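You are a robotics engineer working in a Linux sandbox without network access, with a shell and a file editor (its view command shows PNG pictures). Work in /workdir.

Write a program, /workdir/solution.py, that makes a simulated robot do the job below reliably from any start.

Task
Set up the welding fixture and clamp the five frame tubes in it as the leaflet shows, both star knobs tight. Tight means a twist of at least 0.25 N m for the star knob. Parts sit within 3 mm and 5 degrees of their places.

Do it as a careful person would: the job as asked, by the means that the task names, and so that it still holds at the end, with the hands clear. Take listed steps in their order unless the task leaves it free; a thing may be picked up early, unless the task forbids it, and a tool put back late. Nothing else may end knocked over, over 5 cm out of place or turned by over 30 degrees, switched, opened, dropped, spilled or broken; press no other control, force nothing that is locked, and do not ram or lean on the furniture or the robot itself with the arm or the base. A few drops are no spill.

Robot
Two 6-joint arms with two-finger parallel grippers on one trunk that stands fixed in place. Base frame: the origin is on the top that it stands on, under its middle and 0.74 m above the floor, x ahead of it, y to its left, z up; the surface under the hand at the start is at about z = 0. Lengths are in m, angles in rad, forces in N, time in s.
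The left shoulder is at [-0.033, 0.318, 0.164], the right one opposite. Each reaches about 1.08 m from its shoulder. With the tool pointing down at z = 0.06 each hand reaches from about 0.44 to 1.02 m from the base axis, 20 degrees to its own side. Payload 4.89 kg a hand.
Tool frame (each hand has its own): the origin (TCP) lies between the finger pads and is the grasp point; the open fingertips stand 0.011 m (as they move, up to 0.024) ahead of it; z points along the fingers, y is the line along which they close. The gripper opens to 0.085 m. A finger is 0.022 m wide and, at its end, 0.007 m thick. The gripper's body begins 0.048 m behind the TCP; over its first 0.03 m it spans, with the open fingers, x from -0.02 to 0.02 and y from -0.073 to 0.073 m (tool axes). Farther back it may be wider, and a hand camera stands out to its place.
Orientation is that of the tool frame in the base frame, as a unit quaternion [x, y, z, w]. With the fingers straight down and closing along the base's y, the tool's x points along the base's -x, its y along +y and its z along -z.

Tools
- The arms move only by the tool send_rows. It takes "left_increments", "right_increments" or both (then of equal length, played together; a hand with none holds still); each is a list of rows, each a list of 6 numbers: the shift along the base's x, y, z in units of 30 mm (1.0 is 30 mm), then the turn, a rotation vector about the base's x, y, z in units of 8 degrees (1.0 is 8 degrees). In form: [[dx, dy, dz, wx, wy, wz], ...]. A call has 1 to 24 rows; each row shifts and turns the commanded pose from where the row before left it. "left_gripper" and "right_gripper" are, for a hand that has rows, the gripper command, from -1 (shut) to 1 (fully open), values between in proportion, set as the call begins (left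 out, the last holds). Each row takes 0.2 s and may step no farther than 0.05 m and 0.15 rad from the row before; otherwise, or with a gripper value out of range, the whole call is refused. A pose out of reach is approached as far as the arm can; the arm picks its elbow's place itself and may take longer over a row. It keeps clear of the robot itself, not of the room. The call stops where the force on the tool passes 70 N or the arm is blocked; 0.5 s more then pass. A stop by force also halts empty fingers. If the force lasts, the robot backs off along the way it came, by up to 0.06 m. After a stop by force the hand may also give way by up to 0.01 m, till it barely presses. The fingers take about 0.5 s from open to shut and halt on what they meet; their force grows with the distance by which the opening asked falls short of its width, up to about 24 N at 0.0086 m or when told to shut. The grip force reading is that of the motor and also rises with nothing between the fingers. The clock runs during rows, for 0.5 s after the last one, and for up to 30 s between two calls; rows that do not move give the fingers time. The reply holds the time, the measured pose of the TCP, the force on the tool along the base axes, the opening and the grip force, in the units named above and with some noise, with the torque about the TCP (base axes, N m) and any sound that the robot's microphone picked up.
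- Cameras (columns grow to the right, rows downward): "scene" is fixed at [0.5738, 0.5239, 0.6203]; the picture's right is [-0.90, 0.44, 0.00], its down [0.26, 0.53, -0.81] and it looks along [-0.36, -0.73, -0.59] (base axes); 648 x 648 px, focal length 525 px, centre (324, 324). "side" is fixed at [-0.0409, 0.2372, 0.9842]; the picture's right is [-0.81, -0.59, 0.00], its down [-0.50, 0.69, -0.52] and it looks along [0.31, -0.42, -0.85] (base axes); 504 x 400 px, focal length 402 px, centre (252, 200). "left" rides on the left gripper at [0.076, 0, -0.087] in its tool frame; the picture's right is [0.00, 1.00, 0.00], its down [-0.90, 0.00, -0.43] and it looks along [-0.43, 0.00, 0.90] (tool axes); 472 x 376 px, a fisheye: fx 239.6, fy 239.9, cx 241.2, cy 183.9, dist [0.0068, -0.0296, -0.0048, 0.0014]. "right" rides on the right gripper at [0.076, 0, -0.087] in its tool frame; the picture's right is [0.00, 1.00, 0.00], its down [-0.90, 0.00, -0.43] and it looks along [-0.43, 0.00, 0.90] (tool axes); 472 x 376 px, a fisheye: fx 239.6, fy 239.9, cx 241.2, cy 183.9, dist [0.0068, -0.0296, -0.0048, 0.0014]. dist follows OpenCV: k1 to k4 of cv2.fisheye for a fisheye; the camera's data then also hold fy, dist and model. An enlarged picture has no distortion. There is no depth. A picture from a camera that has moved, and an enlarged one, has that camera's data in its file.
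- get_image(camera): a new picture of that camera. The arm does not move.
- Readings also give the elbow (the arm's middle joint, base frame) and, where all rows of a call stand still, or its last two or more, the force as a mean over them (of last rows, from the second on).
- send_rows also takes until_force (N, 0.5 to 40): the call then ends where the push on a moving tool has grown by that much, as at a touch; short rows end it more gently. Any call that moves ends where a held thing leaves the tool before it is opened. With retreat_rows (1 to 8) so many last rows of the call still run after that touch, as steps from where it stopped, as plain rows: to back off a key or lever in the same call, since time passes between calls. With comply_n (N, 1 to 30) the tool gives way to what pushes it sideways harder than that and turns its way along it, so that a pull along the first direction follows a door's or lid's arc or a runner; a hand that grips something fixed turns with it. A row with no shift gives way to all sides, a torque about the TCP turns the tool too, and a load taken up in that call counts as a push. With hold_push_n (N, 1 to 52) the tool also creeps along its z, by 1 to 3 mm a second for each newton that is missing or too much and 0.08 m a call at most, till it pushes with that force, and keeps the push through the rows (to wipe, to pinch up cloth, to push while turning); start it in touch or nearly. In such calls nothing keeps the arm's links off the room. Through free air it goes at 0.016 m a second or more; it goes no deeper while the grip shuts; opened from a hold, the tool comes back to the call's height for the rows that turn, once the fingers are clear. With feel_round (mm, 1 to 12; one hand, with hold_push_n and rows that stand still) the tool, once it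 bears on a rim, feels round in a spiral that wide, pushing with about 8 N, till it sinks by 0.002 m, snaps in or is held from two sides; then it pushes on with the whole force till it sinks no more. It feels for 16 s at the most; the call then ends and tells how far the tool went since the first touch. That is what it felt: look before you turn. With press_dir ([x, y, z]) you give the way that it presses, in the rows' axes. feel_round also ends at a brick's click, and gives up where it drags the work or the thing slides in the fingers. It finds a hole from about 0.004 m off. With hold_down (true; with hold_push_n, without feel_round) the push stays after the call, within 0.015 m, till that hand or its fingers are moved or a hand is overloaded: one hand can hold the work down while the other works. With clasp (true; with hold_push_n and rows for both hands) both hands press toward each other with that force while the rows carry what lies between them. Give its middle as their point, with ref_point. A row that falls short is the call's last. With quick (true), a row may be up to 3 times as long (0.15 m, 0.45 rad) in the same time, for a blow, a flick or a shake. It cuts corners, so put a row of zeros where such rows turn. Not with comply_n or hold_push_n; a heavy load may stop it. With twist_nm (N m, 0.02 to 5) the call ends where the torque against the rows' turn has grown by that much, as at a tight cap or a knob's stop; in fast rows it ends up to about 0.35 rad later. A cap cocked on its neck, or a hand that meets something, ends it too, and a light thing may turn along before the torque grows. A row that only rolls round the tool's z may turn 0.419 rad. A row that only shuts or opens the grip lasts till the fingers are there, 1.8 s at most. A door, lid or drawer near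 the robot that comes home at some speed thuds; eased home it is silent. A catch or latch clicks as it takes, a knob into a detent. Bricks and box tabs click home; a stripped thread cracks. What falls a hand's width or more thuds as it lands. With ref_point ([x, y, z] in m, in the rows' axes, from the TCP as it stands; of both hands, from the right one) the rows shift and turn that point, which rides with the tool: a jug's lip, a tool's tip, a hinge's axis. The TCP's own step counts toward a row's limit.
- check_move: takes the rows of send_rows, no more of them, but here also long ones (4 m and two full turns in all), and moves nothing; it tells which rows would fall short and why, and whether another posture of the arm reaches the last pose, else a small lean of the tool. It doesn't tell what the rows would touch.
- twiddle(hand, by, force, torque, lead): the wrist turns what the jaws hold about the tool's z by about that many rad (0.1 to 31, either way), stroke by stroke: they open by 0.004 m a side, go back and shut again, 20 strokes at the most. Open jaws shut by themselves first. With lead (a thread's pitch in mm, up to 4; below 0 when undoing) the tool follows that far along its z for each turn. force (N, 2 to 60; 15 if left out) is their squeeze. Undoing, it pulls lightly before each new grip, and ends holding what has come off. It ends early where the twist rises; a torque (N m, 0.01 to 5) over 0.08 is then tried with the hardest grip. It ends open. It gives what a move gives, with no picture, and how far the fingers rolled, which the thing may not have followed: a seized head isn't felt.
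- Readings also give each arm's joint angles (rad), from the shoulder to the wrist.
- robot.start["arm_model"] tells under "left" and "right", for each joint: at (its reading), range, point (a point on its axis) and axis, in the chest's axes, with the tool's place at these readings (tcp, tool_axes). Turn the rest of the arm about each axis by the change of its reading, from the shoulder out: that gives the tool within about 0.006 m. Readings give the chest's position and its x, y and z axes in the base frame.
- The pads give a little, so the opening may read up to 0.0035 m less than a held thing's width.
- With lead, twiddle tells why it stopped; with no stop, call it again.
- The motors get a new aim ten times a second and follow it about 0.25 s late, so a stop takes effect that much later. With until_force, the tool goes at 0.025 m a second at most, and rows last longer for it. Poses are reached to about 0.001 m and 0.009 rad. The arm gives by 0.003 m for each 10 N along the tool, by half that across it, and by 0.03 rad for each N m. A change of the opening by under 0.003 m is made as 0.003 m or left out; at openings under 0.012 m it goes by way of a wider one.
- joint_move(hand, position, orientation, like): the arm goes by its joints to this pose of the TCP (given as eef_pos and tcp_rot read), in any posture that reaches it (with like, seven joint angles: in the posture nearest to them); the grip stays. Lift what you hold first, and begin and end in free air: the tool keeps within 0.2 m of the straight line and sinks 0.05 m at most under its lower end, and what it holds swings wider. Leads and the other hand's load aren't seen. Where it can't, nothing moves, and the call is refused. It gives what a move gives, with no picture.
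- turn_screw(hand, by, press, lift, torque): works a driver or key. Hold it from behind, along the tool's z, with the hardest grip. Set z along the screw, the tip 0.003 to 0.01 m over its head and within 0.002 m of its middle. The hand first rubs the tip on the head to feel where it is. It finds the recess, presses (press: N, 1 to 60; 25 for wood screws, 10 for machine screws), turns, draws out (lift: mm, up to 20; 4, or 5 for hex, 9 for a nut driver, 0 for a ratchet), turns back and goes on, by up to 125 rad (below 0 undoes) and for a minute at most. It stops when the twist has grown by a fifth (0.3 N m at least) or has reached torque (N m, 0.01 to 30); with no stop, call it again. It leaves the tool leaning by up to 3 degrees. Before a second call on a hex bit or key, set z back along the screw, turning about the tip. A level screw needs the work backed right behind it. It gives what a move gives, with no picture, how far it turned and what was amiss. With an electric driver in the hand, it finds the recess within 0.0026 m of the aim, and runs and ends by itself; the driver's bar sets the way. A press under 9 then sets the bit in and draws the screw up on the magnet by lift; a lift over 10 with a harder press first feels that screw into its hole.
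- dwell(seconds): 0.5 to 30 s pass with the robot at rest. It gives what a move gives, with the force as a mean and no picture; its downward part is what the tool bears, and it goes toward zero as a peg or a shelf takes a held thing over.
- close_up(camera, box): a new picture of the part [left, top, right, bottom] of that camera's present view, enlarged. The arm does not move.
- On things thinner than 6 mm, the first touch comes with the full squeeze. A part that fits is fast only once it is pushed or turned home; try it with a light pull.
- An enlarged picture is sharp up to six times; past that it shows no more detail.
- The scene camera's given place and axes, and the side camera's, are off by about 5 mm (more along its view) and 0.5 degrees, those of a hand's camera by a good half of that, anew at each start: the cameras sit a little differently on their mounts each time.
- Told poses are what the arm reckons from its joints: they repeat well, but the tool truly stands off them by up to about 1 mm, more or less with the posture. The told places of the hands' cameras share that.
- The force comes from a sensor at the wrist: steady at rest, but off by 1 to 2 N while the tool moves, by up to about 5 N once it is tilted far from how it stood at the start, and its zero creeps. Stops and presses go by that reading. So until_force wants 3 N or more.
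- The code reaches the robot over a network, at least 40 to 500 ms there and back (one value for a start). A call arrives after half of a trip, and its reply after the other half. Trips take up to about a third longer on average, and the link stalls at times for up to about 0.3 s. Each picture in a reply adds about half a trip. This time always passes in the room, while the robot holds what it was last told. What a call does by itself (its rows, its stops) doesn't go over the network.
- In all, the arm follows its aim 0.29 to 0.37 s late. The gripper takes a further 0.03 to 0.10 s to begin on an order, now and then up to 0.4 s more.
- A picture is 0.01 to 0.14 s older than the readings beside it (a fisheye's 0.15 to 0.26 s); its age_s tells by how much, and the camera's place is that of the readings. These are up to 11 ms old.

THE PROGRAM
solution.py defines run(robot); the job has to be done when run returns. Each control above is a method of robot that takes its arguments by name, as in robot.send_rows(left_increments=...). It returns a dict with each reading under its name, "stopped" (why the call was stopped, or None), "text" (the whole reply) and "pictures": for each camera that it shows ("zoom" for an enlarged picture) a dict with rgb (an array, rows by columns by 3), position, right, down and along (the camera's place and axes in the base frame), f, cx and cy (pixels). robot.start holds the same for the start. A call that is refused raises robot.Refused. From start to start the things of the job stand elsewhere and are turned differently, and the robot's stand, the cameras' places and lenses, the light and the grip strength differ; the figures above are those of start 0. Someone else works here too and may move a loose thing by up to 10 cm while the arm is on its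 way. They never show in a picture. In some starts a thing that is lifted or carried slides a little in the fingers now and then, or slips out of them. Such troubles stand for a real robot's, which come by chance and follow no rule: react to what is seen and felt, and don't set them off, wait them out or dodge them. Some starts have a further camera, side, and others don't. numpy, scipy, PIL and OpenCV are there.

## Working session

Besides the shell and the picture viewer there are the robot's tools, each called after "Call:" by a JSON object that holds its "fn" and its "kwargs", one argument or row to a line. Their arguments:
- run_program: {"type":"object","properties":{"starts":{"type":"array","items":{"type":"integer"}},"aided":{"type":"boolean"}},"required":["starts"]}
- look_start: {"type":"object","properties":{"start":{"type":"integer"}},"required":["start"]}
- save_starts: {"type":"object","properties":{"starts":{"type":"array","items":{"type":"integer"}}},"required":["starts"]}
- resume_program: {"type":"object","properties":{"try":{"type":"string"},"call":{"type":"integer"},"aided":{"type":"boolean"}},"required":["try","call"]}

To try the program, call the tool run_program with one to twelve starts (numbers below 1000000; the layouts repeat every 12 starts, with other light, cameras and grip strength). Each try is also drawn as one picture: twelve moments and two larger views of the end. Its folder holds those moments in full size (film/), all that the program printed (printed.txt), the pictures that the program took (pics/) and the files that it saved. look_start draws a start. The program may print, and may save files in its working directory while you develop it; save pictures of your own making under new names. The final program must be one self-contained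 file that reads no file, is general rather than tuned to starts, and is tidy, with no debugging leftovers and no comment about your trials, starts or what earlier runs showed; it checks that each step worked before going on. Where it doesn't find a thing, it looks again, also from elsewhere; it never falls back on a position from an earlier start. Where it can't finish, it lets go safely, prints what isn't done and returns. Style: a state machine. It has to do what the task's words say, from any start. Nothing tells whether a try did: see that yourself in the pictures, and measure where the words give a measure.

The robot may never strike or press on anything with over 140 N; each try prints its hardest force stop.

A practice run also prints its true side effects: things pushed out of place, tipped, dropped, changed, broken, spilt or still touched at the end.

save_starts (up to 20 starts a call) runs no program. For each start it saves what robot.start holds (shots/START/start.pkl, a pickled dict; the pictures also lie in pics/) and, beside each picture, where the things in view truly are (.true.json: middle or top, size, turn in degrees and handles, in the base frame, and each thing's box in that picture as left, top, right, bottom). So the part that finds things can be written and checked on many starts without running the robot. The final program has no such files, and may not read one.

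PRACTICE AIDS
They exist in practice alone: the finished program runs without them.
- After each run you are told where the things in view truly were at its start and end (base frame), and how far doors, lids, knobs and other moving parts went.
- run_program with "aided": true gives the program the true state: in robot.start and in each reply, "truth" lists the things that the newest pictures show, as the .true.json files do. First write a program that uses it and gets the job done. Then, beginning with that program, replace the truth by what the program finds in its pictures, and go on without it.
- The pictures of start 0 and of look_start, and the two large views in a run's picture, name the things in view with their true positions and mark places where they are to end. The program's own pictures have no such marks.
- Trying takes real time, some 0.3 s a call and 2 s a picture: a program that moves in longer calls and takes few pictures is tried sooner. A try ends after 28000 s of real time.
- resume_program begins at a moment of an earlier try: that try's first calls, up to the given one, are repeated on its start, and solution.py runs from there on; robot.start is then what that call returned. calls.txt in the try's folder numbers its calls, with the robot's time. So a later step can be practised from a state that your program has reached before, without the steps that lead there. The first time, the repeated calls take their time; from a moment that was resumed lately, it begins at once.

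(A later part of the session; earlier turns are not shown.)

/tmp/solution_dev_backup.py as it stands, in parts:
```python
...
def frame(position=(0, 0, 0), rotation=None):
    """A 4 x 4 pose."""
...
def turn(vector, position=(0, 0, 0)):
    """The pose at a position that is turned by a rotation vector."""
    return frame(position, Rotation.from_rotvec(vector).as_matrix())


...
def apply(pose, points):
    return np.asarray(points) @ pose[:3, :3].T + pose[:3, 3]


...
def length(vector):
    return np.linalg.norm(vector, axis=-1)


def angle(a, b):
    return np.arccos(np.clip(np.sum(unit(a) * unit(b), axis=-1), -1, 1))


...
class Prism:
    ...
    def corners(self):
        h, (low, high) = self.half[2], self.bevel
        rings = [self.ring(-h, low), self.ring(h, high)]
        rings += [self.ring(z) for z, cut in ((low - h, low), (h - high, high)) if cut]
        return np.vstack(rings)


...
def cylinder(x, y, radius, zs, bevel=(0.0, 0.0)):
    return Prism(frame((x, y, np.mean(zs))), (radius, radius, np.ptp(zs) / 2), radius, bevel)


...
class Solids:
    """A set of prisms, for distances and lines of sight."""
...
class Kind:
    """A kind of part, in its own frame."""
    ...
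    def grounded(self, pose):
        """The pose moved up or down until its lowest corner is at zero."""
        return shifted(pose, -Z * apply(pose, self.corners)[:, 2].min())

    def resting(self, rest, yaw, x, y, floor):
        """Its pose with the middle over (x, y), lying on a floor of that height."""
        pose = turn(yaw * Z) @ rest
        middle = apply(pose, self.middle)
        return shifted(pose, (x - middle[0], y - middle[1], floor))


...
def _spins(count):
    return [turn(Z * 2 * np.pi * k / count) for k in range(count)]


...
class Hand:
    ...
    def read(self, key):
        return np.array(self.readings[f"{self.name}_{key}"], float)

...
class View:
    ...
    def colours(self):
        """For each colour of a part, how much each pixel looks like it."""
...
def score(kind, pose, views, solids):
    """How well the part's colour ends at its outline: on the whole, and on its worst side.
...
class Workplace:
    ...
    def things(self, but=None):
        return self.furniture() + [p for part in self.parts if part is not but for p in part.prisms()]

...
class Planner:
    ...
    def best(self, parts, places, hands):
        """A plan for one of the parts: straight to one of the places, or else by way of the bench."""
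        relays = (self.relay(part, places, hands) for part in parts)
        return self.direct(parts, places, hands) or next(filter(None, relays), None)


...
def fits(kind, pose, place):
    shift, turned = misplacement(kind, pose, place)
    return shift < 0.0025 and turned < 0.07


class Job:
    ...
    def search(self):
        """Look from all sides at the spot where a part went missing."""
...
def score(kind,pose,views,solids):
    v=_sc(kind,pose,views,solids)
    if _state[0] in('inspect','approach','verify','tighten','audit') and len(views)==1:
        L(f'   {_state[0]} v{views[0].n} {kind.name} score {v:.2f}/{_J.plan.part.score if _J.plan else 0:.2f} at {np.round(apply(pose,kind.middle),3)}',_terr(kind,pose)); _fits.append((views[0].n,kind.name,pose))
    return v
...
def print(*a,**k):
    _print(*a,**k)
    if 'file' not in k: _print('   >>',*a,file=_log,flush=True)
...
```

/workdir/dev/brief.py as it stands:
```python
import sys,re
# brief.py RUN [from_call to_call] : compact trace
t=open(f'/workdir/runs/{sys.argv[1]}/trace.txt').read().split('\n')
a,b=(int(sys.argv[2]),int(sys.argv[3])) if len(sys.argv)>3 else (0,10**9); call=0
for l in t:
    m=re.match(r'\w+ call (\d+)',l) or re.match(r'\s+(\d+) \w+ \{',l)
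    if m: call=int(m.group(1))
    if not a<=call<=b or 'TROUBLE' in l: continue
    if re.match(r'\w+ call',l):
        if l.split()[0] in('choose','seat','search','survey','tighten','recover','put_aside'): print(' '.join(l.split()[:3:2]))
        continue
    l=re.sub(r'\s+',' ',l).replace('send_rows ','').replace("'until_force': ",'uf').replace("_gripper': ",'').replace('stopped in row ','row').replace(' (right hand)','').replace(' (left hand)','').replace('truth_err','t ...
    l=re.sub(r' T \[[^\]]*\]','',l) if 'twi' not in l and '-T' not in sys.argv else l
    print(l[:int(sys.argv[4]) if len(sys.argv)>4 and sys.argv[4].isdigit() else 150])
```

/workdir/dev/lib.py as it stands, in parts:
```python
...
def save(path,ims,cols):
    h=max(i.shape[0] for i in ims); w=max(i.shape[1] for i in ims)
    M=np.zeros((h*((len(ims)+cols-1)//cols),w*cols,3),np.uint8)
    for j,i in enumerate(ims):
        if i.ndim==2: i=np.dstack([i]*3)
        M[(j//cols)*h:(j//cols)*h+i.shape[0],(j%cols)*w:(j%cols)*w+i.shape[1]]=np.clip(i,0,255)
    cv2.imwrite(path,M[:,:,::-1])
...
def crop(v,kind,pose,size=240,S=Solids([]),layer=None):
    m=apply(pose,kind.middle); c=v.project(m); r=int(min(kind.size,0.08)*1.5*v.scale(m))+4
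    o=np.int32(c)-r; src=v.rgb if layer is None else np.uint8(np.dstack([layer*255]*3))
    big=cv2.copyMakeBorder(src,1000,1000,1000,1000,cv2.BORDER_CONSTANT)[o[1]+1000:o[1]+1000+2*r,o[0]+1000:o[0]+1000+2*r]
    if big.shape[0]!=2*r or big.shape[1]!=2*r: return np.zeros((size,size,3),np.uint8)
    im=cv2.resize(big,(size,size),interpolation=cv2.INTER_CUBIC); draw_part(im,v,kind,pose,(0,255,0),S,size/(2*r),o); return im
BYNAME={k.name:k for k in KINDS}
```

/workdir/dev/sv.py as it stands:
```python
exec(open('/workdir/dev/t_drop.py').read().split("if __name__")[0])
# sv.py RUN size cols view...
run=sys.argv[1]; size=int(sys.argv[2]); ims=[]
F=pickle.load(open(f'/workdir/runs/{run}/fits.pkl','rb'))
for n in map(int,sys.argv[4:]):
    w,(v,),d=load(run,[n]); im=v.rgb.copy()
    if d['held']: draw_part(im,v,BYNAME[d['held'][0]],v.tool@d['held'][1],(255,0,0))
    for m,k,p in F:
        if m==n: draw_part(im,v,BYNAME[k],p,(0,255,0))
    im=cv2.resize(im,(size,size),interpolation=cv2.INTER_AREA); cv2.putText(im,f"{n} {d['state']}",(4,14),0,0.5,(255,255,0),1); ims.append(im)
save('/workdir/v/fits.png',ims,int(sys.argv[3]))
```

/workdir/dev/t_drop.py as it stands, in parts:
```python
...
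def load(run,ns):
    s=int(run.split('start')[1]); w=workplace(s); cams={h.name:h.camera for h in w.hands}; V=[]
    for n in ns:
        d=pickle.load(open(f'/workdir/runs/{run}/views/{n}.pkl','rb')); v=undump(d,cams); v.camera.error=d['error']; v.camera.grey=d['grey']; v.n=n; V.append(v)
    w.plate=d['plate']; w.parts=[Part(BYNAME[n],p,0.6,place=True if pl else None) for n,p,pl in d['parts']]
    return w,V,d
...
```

View /workdir/v/lay.png

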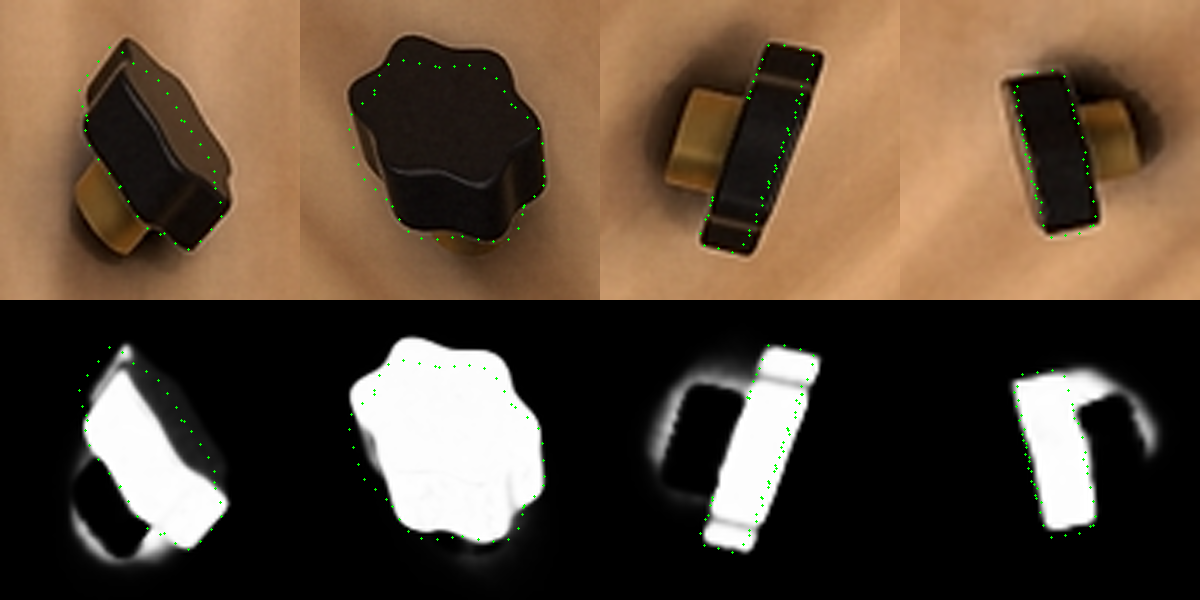

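```bash
cd /workdir; python - <<'E'
exec(open('/workdir/dev/t_drop.py').read().split("if __name__")[0])
w,V,d=load('017_start32',range(140,144)); S=Solids(w.things())
def mk(zlo,zhi,r0,amp):
    class L(Prism):
        def ring(self,z,inset=0.0):
            t = np.radians(np.linspace((-30, 150), (30, 210), 9)).T.ravel()
            r = r0 + amp * np.cos(6 * t) - inset
            return apply(self.pose, np.c_[r * np.cos(t), r * np.sin(t), np.full(len(t), z)])
    k=Kind("k",2,"black",[L(spin @ frame((zlo+zhi)/2 * Z), (0.024, 0.01, (zhi-zlo)/2), 0.01, (0.001, 0.001)) for spin in _spins(6)[:3]],[],DEEP,[UPRIGHT],[],1,pegs=[cylinder(0, 0, 0.011, (0, zlo))])
    k.coloured=lambda up:k.hulls
    return k
res=[]
for zlo,zhi in ((.016,.028),(.014,.028),(.016,.030),(.014,.030),(.013,.030),(.012,.03)):
  for r0,amp in((.022,.002),(.0225,.0025),(.023,.002)):
    k=mk(zlo,zhi,r0,amp); best=[]
    for yaw in (305,315):
      for spin in (0,20,40):
        p=k.resting(k.grounded(turn(X*np.radians(50))@turn(Z*np.radians(spin))),np.radians(yaw),0.415,-0.733,0)
        p=fit(k,p,V,S,ANYHOW); p=fit(k,p,V,S,ANYHOW); best.append((score(k,p,V,S),p))
    s,p=max(best,key=lambda b:b[0]); res.append((s,k,p))
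    print(zlo,zhi,r0,amp,f'{s:.2f}',np.round(apply(p,k.middle),4),'tilt',np.degrees(angle(p[:3,2],Z)).round(),'up',np.round(p[2,:3],2),'low',apply(p,np.vstack(k.hulls))[:,2].min().round(4), apply(p,k.pegs[0].corners())[:,2].min().round(4))
ims=[]
for s,k,p in (max(res,key=lambda r:r[0]),res[9]):
    ims+=[crop(v,k,p,300,S) for v in V]
save('v/lay.png',ims,4)
E
```

```text
0.016 0.028 0.022 0.002 0.60 [ 0.4144 -0.7332  0.022 ] tilt 47.0 up [0.64 0.36 0.68] low 0.0026 -0.001
0.016 0.028 0.0225 0.0025 0.61 [ 0.4144 -0.7333  0.0207] tilt 49.0 up [0.67 0.36 0.66] low 0.0003 -0.002
0.016 0.028 0.023 0.002 0.62 [ 0.4148 -0.7338  0.0196] tilt 51.0 up [0.01 0.78 0.63] low -0.0012 -0.0028
0.014 0.028 0.022 0.002 0.61 [ 0.4145 -0.7333  0.0215] tilt 51.0 up [-0.    0.78  0.63] low 0.0009 -0.0003
0.014 0.028 0.0225 0.0025 0.63 [ 0.4148 -0.7336  0.0205] tilt 52.0 up [0.67 0.42 0.61] low -0.0011 -0.001
0.014 0.028 0.023 0.002 0.63 [ 0.4151 -0.7339  0.0204] tilt 53.0 up [0.  0.8 0.6] low -0.0013 -0.001
0.016 0.03 0.022 0.002 0.61 [ 0.4145 -0.7333  0.0214] tilt 51.0 up [0.   0.78 0.63] low 0.0008 -0.0016
0.016 0.03 0.0225 0.0025 0.63 [ 0.4147 -0.7336  0.0207] tilt 52.0 up [0.67 0.42 0.61] low -0.0009 -0.0021
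0.016 0.03 0.023 0.002 0.70 [ 0.4149 -0.7337  0.0196] tilt 55.0 up [0.71 0.41 0.58] low -0.0023 -0.0027
0.014 0.03 0.022 0.002 0.59 [ 0.4147 -0.7335  0.0207] tilt 56.0 up [-0.01  0.83  0.56] low -0.0012 -0.0007
0.014 0.03 0.0225 0.0025 0.66 [ 0.4154 -0.7341  0.018 ] tilt 58.0 up [0.71 0.47 0.52] low -0.0052 -0.0029
0.014 0.03 0.023 0.002 0.64 [ 0.4155 -0.7342  0.018 ] tilt 59.0 up [-0.02  0.85  0.52] low -0.0051 -0.0028
0.013 0.03 0.022 0.002 0.68 [ 0.4149 -0.7337  0.0192] tilt 58.0 up [-0.03  0.85  0.53] low -0.0034 -0.0016
0.013 0.03 0.0225 0.0025 0.63 [ 0.4153 -0.7341  0.0178] tilt 59.0 up [-0.04  0.86  0.51] low -0.0056 -0.0027
0.013 0.03 0.023 0.002 0.60 [ 0.4156 -0.7345  0.0174] tilt 60.0 up [-0.03  0.86  0.5 ] low -0.0062 -0.003
0.012 0.03 0.022 0.002 0.65 [ 0.4152 -0.7338  0.0176] tilt 59.0 up [-0.03  0.86  0.51] low -0.0053 -0.0026
0.012 0.03 0.0225 0.0025 0.56 [ 0.4154 -0.7343  0.0171] tilt 61.0 up [0.73 0.48 0.49] low -0.0068 -0.0028
0.012 0.03 0.023 0.002 0.57 [ 0.4151 -0.7339  0.0155] tilt 63.0 up [0.15 0.87 0.46] low -0.0094 -0.0039
```

View /workdir/v/lay.png

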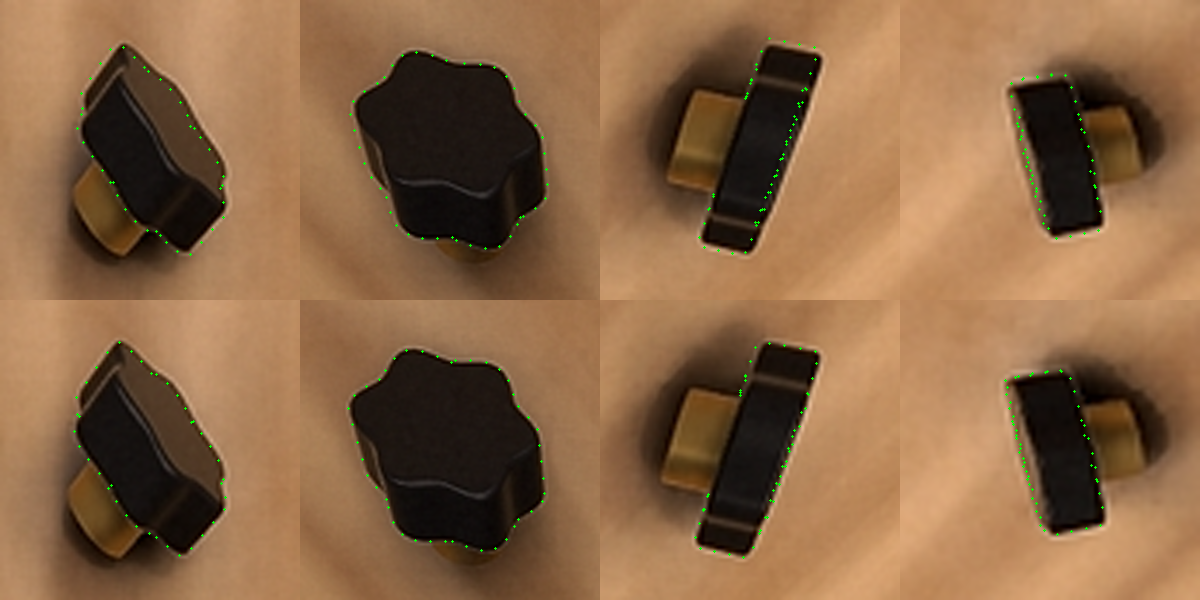

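```bash
cd /workdir
python - <<'E'
import re
for s in range(24,36):
    T=open(f'/workdir/runs/017_start{s}/trace.txt').read().split('\n')
    for i,l in enumerate(T):
        if '>> inspect' in l:
            pl=[x for x in T[max(i-8,0):i] if 'plan ' in x][-1:]; ins=[x for x in T[i-3:i] if 'inspect v' in x][-1:]; f=[x for x in T[i:i+10] if 'found' in x][:1]
            g=lambda x:re.search(r'\[[^\]]*\]',x[0]).group(0) if x else ''
            print(s,l.split('the ')[1].split(' does')[0][-5:],g(pl),re.search(r'v\d+',ins[0]).group(0),re.search(r'score \S+',ins[0]).group(0),'->',re.sub(r'\s+',' ',f[0].split('found')[1]).replace('truth_err','te')[10:] if f else 'none')
E
python dev/brief.py 017_start25 0 380 130 | grep -B9 -A1 "did not find" | head -40
```

```text
24 p pin [ 0.239 -0.19   0.026] v73 score 0.52/0.92 -> 0.96 [ 0.241 -0.19 0.026] up [0. 0. 1.] te [ 0.5 -0.3 0. ] tilt 0 
24 p bar [ 0.468 -0.649  0.005] v85 score 0.51/0.73 ->  0.71 [ 0.468 -0.649 0.005] up [0. 0. 1.] te [-0.3 -0.3 0. ] tilt 0 
25 block [ 0.377 -0.158  0.029] v33 score 0.64/0.87 -> ock 0.76 [ 0.376 -0.161 0.029] up [0. 0. 1.] te [-0.8 -0.6 0. ] tilt 0 
25  tube [ 0.535 -0.958  0.013] v59 score 0.42/0.69 ->  0.81 [ 0.469 -0.943 0.013] up [0. 1. 0.] te [-1.3 -0.4 -0.5] tilt 0 
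27 block [0.482 0.239 0.029] v34 score 0.54/0.84 -> ock 0.79 [0.482 0.241 0.029] up [0. 0. 1.] te [0.4 0.9 0. ] tilt 0 
27 block [0.378 0.344 0.029] v42 score 0.59/0.89 -> ock 0.83 [0.377 0.345 0.029] up [0. 0. 1.] te [0.4 0.3 0. ] tilt 0 
28 p pin [ 0.451 -0.032  0.026] v68 score 0.35/0.81 -> 0.96 [ 0.45 -0.031 0.026] up [0. 0. 1.] te [0.3 0.5 0. ] tilt 0 
29 block [0.377 0.14  0.029] v30 score 0.56/0.89 -> ock 0.84 [0.377 0.141 0.029] up [0. 0. 1.] te [0.1 0.9 0. ] tilt 0 
31 block [ 0.377 -0.155  0.029] v33 score 0.52/0.83 -> ock 0.84 [ 0.378 -0.156 0.029] up [0. 0. 1.] te [ 0.9 -0.7 0. ] tilt 0 
32 block [ 0.377 -0.159  0.029] v29 score 0.55/0.87 -> ock 0.78 [ 0.376 -0.159 0.029] up [0. 0. 1.] te [-0.8 0.5 0. ] tilt 0 
32 p pin [0.326 0.041 0.026] v74 score 0.49/0.83 -> 0.89 [0.325 0.041 0.026] up [0. 0. 1.] te [-0.8 0.9 0. ] tilt 0 
32 p pin [ 0.145 -0.059  0.026] v97 score 0.39/0.80 -> 0.92 [ 0.151 -0.058 0.026] up [0. 0. 1.] te [-1.6 0.9 0. ] tilt 0 
34 p pin [ 0.178 -0.506  0.026] v73 score 0.51/0.90 -> 0.97 [ 0.178 -0.507 0.026] up [0. 0. 1.] te [0.3 0.4 0. ] tilt 0 
35 block [0.481 0.239 0.029] v34 score 0.53/0.86 -> ock 0.81 [0.482 0.24 0.029] up [0. 0. 1.] te [ 0.5 -0.4 0. ] tilt 0 
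 263 {uf5} [0.2272 -0.2691 .0287] F [-0.1 -0.5 -0.5] w .0472 
 264 {right-1.0} [0.2267 -0.2687 .0288] F [-0.3 -0.3 -0.5] w .0248 
 265 {uf25} [0.2265 -0.2691 .0939] F [0.6 -0.2 -4.7] w .0248 
 held v55 
seat 271
 272 {uf10} [0.332 -0.4505 0.1061] F [0.8 -0.3 -3.5] w .0248 
 273 {uf8} [0.3317 -0.4514 .0922] F [0.4 0.4 0.3] w .0248 
 274 {uf4} [0.3321 -0.4268 .0916] F [0.5 -1.4 -2.] w .0248 
 275 {uf4} [0.3317 -0.4234 .0916] F [0.9 -1.6 -1.6] w .0248 
 >> seat: the tubes end did not find its stop
recover 275
 277 {uf25} [0.3316 -0.4229 0.1407] F [0.2 -0.4 -4.6] w .0248 
 held v56 
seat 281
 282 {uf10} [0.332 -0.4388 0.1046] F [0.2 -1.2 -1.5] w .0248 
 283 {uf8} [0.3319 -0.4381 .0913] F [1.5 0.7 0.9] w .0248 
 284 {uf4} [0.3323 -0.4616 .0907] F [0.2 0.2 -1.1] w .0248 
 285 {uf4} [0.3325 -0.4662 .0909] F [0.8 1.1 -0.8] w .0248 
 >> seat: the tubes end did not find its stop
recover 285
 287 {uf25} [0.332 -0.466 0.1403] F [0.4 -0.2 -3.4] w .0248 
 held v57 
seat 291
 292 {uf10} [0.3324 -0.451 0.1041] F [0.9 -0.4 -3.] w .0248 
 293 {uf8} [0.332 -0.4508 .0908] F [1.7 -0.6 -2.8] w .0248 
 294 {uf4} [0.3317 -0.4274 .0911] F [0.8 -0.5 -4.2] w .0248 
 295 {uf4} [0.3321 -0.423 .0908] F [0.3 -1.4 -4.2] w .0248 
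 >> seat: the tubes end did not find its stop
recover 295
```

```bash
cd /workdir; python - <<'E'
exec(open('/workdir/dev/t_drop.py').read().split("if __name__")[0])
ims=[]
for s,n in ((24,73),(24,85),(25,33),(27,34),(28,68),(32,97),(35,34)):
    run=f'017_start{s}'; F=pickle.load(open(f'runs/{run}/fits.pkl','rb'))
    w,(v,),d=load(run,[n]); _,k,p=[f for f in F if f[0]==n][-1]; k=BYNAME[k]
    ims.append((crop(v,k,p,180),crop(v,k,p,180,layer=np.asarray(v.colours[k.colour],np.float32))))
save('v/lay.png',[i[0] for i in ims]+[i[1] for i in ims],7)
E
python dev/sv.py 017_start25 400 3 55 56 57; python -c "
import cv2,numpy as np
a=cv2.imread('/workdir/v/lay.png');b=cv2.imread('/workdir/v/fits.png');b=cv2.resize(b,(a.shape[1],a.shape[1]//3));cv2.imwrite('/workdir/v/fits.png',np.vstack([a,b]))"; python dev/brief.py 017_start25 295 345 130
```

```text
 295 {uf4} [0.3321 -0.423 .0908] F [0.3 -1.4 -4.2] w .0248 
 >> seat: the tubes end did not find its stop
recover 295
 297 {uf25} [0.3319 -0.4232 0.1401] F [0.6 -1.5 -3.8] w .0248 
put_aside 298
 plan right long tube [0. 0. .017] -> [0.13 -0.52 -.03] cost 3.5 tilt 11/15
 held v58 
seat 302
 303 {uf10} [0.5293 -0.9606 .0929] F [1.1 -0.4 -4.6] w .0248 
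 304 {uf8} [0.5297 -0.96 .0491] F [2.1 0.5 -1.7] w .0248 
 305 {uf3.5} [0.5295 -0.9601 .0388] F [1.6 -0.5 -2.4] w .0248 row10: TOUCH
 306 {right0.1} [0.5295 -0.9601 .0393] F [1.5 -0.8 -0.2] w .0475 
 307 {uf15} [0.5294 -0.9602 0.104] F [1.5 -0.8 -0.7] w .0475 
choose 307
 plan right long tube [0.535 -0.958 .013] -> step 3, long tube 2 of 2 cost 1.4 tilt 0/0
 308 {right1.0} [0.5294 -0.9602 0.1038] F [1.7 -0.6 -1.1] w .0851 
 inspect v59 long tube score 0.42/0.69 at [0.535 -0.951 .013] 
 >> inspect: the long tube does not lie as it did
recover 311
search 313
 stock v60-63 15s gone [star knob]
 found long tube 0.81 [0.469 -0.943 .013] up [0. 1. 0.] te [-1.3 -0.4 -0.5] tilt 0 
 found star knob 0.69 [0.311 -0.971 .021] up [.02 0.74 0.67] 
choose 325
 plan right long tube [0.469 -0.943 .013] -> step 3, long tube 2 of 2 cost 1.5 tilt 0/0
 326 {right0.11} [0.5471 -0.9712 0.3013] F [0.2 -1. -0.5] w .0472 
 approach v64 long tube score 0.90/0.81 at [0.469 -0.944 .013] te [-1.3 -0.7 -0.5] tilt 0
 331 {uf6} [0.4689 -0.9436 .0566] F [1.1 -1.2 -0.3] w .0472 
 332 {uf5} [0.4686 -0.9436 .0293] F [1.3 -0.1 -0.2] w .0472 
 333 {right-1.0} [0.4686 -0.9434 .0293] F [1.9 -0.4 0.6] w .0248 
 334 {uf25} [0.4689 -0.9432 .0941] F [0.7 -0.5 -4.1] w .0248 
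 held v65 te [-0.5 -1.2 -0.9] tilt 0
seat 338
 339 {uf10} [0.3321 -0.4338 0.105] F [0.7 -1. -3.9] w .0248 
 340 {uf8} [0.332 -0.434 .0926] F [1.6 -1.3 -4.2] w .0248 
 341 {uf4} [0.3318 -0.4434 .0922] F [0.9 -0.4 -4.] w .0248 row13: TOUCH
 342 {uf10} [0.332 -0.442 .0815] F [0.7 -0.2 -3.4] w .0248 
 343 {uf10} [0.3318 -0.4419 .0714] F [1.2 -0.6 -3.2] w .0248 
 344 {uf6} [0.3294 -0.4419 .0719] F [1.9 -0.7 -3.8] w .0248 row7: TOUCH
 345 {uf8} [0.3294 -0.4418 .0689] F [0.7 1.3 -1.6] w .0248 row5: TOUCH
```

View /workdir/v/fits.png

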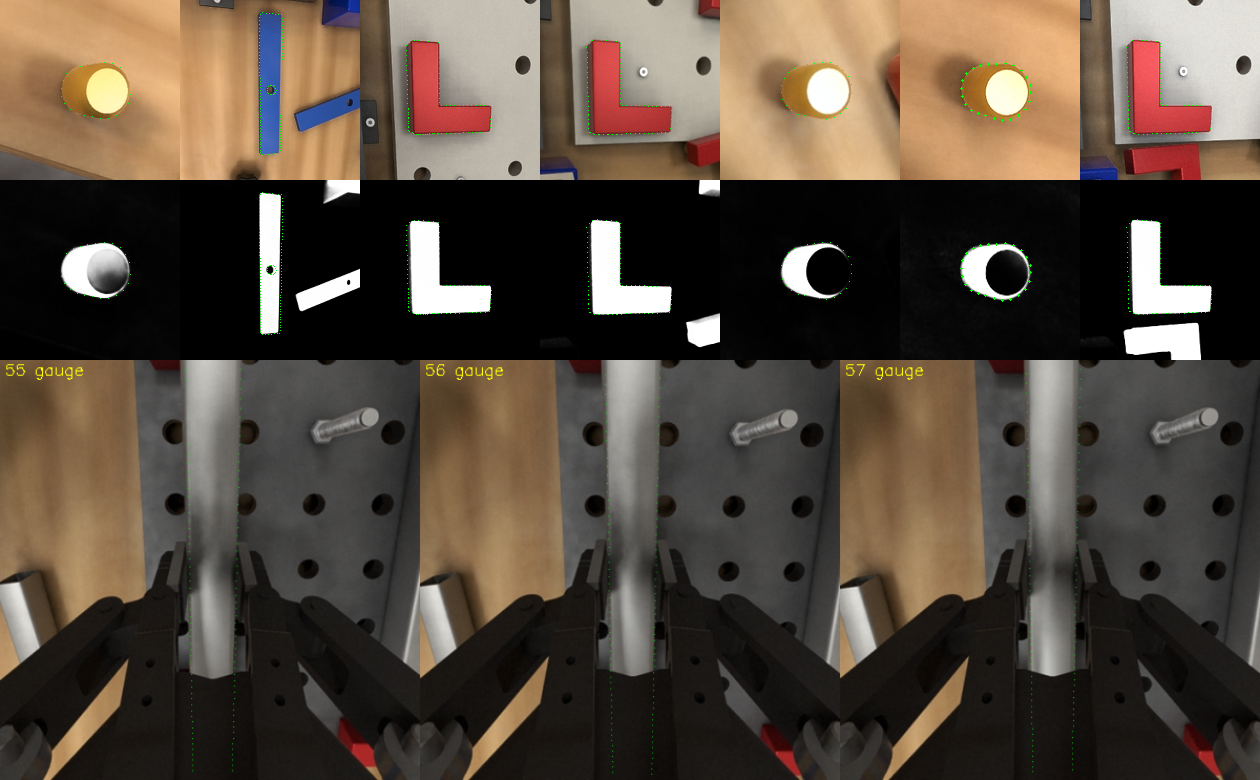

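```bash
cd /workdir; python dev/brief.py 017_start25 245 266 150; python dev/sv.py 017_start25 400 3 53 54 58; python - <<'E'
import pickle
for n in (52,53,54,55,56,59):
    d=pickle.load(open(f'/workdir/runs/017_start25/views/{n}.pkl','rb')); print(n,d['state'],[(t['centre'],t['yaw']) for t in d['truth'] if t['name']=='long tube'])
E
```

```text
 245 {uf6} [0.4806 -0.4391 .0716] F [-0.7 -0.6 -4.1] w .0248 row9: TOUCH
 246 {uf8} [0.4803 -0.4393 .0697] F [0.6 -0.3 -3.6] w .0248 row5: TOUCH
 247 {right0.11} [0.4804 -0.4393 .0697] F [0.3 -0.8 -0.2] w .0475 
 248 {uf15} [0.4802 -0.4393 0.1055] F [0.9 -0.7 -1.1] w .0475 
choose 248
 249 {right1.0} [0.4803 -0.4393 0.1054] F [0.8 -0.9 -1.4] w .0851 
 verify v52 long tube score 0.59/.00 at [0.479 -0.441 .052] te [-1.8 -1. -1.] tilt 0
choose 252
 plan right long tube [0.227 -0.271 .013] -> step 3, long tube 2 of 2 cost 5.1 tilt 15/15
 inspect v53 long tube score 0.88/0.69 at [0.227 -0.273 .013] te [-0.3 -0.1 -0.5] tilt 0
 plan right long tube [0.227 -0.273 .013] -> step 3, long tube 2 of 2 cost 5.0 tilt 15/15
 257 {right0.11} [0.3036 -0.2062 0.2743] F [0.3 -0.7 -1.2] w .0472 
 approach v54 long tube score 0.78/0.69 at [0.227 -0.273 .013] te [-0.3 -0.1 -0.5] tilt 0
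 262 {uf6} [0.2271 -0.2689 .0565] F [0.3 -1.3 -0.3] w .0472 
 263 {uf5} [0.2272 -0.2691 .0287] F [-0.1 -0.5 -0.5] w .0472 
 264 {right-1.0} [0.2267 -0.2687 .0288] F [-0.3 -0.3 -0.5] w .0248 
 265 {uf25} [0.2265 -0.2691 .0939] F [0.6 -0.2 -4.7] w .0248 
52 verify [([0.227, -0.273, 0.013], -89.0), ([0.481, -0.44, 0.053], -90.0)]
53 inspect [([0.227, -0.273, 0.013], -89.0), ([0.481, -0.44, 0.053], -90.0)]
54 approach [([0.227, -0.273, 0.013], -89.0), ([0.481, -0.44, 0.053], -90.0)]
55 gauge [([0.331, -0.504, 0.084], 90.0), ([0.481, -0.44, 0.053], -90.0)]
56 gauge [([0.331, -0.503, 0.083], 90.0), ([0.481, -0.44, 0.053], -90.0)]
59 inspect [([0.47, -0.943, 0.013], -6.0), ([0.481, -0.44, 0.053], -90.0)]
```

View /workdir/v/fits.png

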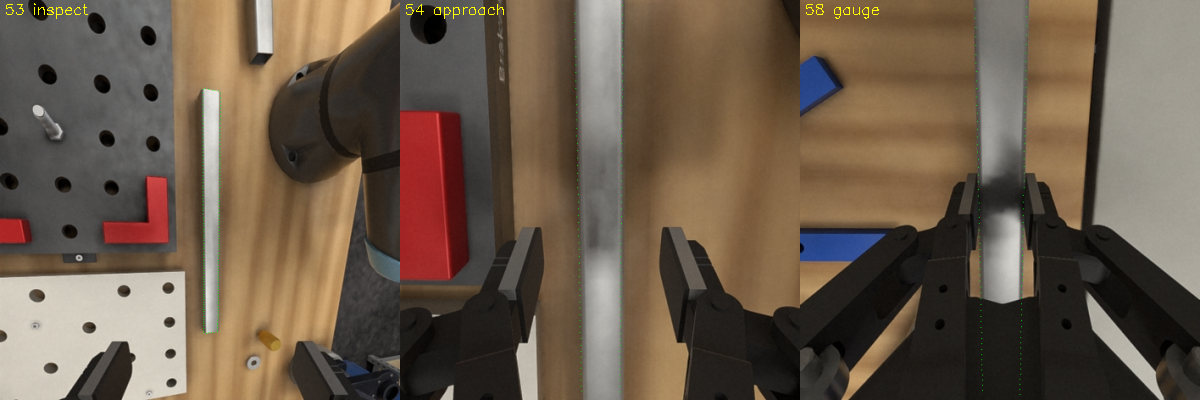

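```bash
cd /workdir; python dev/brief.py 017_start25 262 283 150 -T | grep -v "^ held\|>>"; sed -n 265,272p runs/017_start25/calls.txt; python dev/brief.py 017_start25 333 340 150 -T;  python - <<'E'
import pickle,numpy as np
np.set_printoptions(precision=3,suppress=True)
for n in (54,55):
    d=pickle.load(open(f'/workdir/runs/017_start25/views/{n}.pkl','rb')); print(d['tool'][:3])
E
```

```text
 262 {uf6} [0.2271 -0.2689 .0565] F [0.3 -1.3 -0.3] T [0.14 .02 .01] w .0472 
 263 {uf5} [0.2272 -0.2691 .0287] F [-0.1 -0.5 -0.5] T [.08 -.04 .02] w .0472 
 264 {right-1.0} [0.2267 -0.2687 .0288] F [-0.3 -0.3 -0.5] T [-0.13 -.04 -0.17] w .0248 
 265 {uf25} [0.2265 -0.2691 .0939] F [0.6 -0.2 -4.7] T [-0.23 .05 -.02] w .0248 
seat 271
 272 {uf10} [0.332 -0.4505 0.1061] F [0.8 -0.3 -3.5] T [0.24 0.13 .01] w .0248 
 273 {uf8} [0.3317 -0.4514 .0922] F [0.4 0.4 0.3] T [-0.34 .07 .02] w .0248 
 274 {uf4} [0.3321 -0.4268 .0916] F [0.5 -1.4 -2.] T [-.03 .09 .02] w .0248 
 275 {uf4} [0.3317 -0.4234 .0916] F [0.9 -1.6 -1.6] T [-.01 0.15 .01] w .0248 
recover 275
 277 {uf25} [0.3316 -0.4229 0.1407] F [0.2 -0.4 -4.6] T [0.27 .06 0.] w .0248 
seat 281
 282 {uf10} [0.332 -0.4388 0.1046] F [0.2 -1.2 -1.5] T [-0.45 0.11 -.03] w .0248 
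 283 {uf8} [0.3319 -0.4381 .0913] F [1.5 0.7 0.9] T [-0.37 0.24 .04] w .0248 
265 581.7 s send_rows
266 584.3 s send_rows
267 590.0 s send_rows
268 591.7 s send_rows
269 594.2 s send_rows
270 595.3 s send_rows
271 595.5 s close_up
272 597.1 s send_rows
 333 {right-1.0} [0.4686 -0.9434 .0293] F [1.9 -0.4 0.6] T [0.21 0.57 -0.1] w .0248 
 334 {uf25} [0.4689 -0.9432 .0941] F [0.7 -0.5 -4.1] T [.06 0.11 -.02] w .0248 
 held v65 te [-0.5 -1.2 -0.9] tilt 0
seat 338
 339 {uf10} [0.3321 -0.4338 0.105] F [0.7 -1. -3.9] T [0.12 .09 0.] w .0248 
 340 {uf8} [0.332 -0.434 .0926] F [1.6 -1.3 -4.2] T [0.2 0.23 .01] w .0248 
[[ 0.011 -1.     0.004  0.227]
 [-0.967 -0.012 -0.255 -0.269]
 [ 0.255 -0.001 -0.967  0.094]]
[[-0.003  1.    -0.002  0.33 ]
 [ 0.971  0.003  0.24  -0.443]
 [ 0.24  -0.001 -0.971  0.106]]
```

```bash
cd /workdir; python - <<'E'
exec(open('/workdir/dev/lib.py').read())
import re
R={}
for s in range(24,36):
    T=open(f'/workdir/runs/017_start{s}/trace.txt').read().split('\n')
    for i,l in enumerate(T):
        if l.startswith('grasp call') and i+6<len(T) and "'until_force': 25" in T[i+4] and 'left the tool' not in T[i+4]:
            h=[x for x in T[i+5:i+9] if 'held v' in x]
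            if not h: continue
            n=int(re.search(r'held v(\d+)',h[0]).group(1)); d=pickle.load(open(f'runs/017_start{s}/views/{n}.pkl','rb')); a=pickle.load(open(f'runs/017_start{s}/views/{n-1}.pkl','rb'))
            k=BYNAME[d['held'][0]]; load=a['tool']@d['held'][1]; r=apply(load,k.bulk.mean(0))-a['tool'][:3,3]
            get=lambda l,key: np.array(re.search(key+r' \[([^\]]*)\]',l).group(1).split(),float)
            F=get(T[i+4],'F')-get(T[i+1],'F'); Tq=get(T[i+4],'T')-get(T[i+1],'T')
            along=load[:3,2] if k in TUBES else load[:3,0]
            R.setdefault(k.name,[]).append((F[2],(Tq-np.cross(r,F[2]*Z))@np.cross(Z,along),length((Tq-np.cross(r,F[2]*Z))[:2])))
for k,v in R.items():
    v=np.array(v); print(k,len(v),'weight',np.percentile(v[:,0],[5,50,95]).round(1),'torque',np.sort(np.abs(v[:,1]))[-5:].round(2),'sd',v[:,1].std().round(3),'any',np.sort(v[:,2])[-3:].round(2))
E
```

```text
corner block 48 weight [-3.5 -2.9 -2.1] torque [0.1  0.11 0.12 0.12 0.14] sd 0.061 any [0.15 0.18 0.2 ]
long tube 26 weight [-5.4 -4.2 -3.6] torque [0.14 0.19 0.2  0.3  0.39] sd 0.123 any [0.21 0.3  0.39]
short tube 41 weight [-5.3 -2.2 -1.1] torque [0.09 0.1  0.11 0.13 0.32] sd 0.072 any [0.16 0.16 0.35]
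stop pin 55 weight [-3.2 -2.2 -1.7] torque [0.08 0.09 0.12 0.13 0.15] sd 0.053 any [0.21 0.22 0.23]
clamp bar 24 weight [-2.9 -2.  -1.1] torque [0.06 0.06 0.09 0.11 0.11] sd 0.048 any [0.11 0.11 0.12]
thick washer 24 weight [-1.5 -1.  -0.4] torque [0.08 0.09 0.09 0.13 0.14] sd 0.054 any [0.15 0.15 0.17]
star knob 21 weight [-1.8 -1.2 -0.8] torque [0.05 0.06 0.08 0.09 0.16] sd 0.051 any [0.09 0.11 0.16]
```

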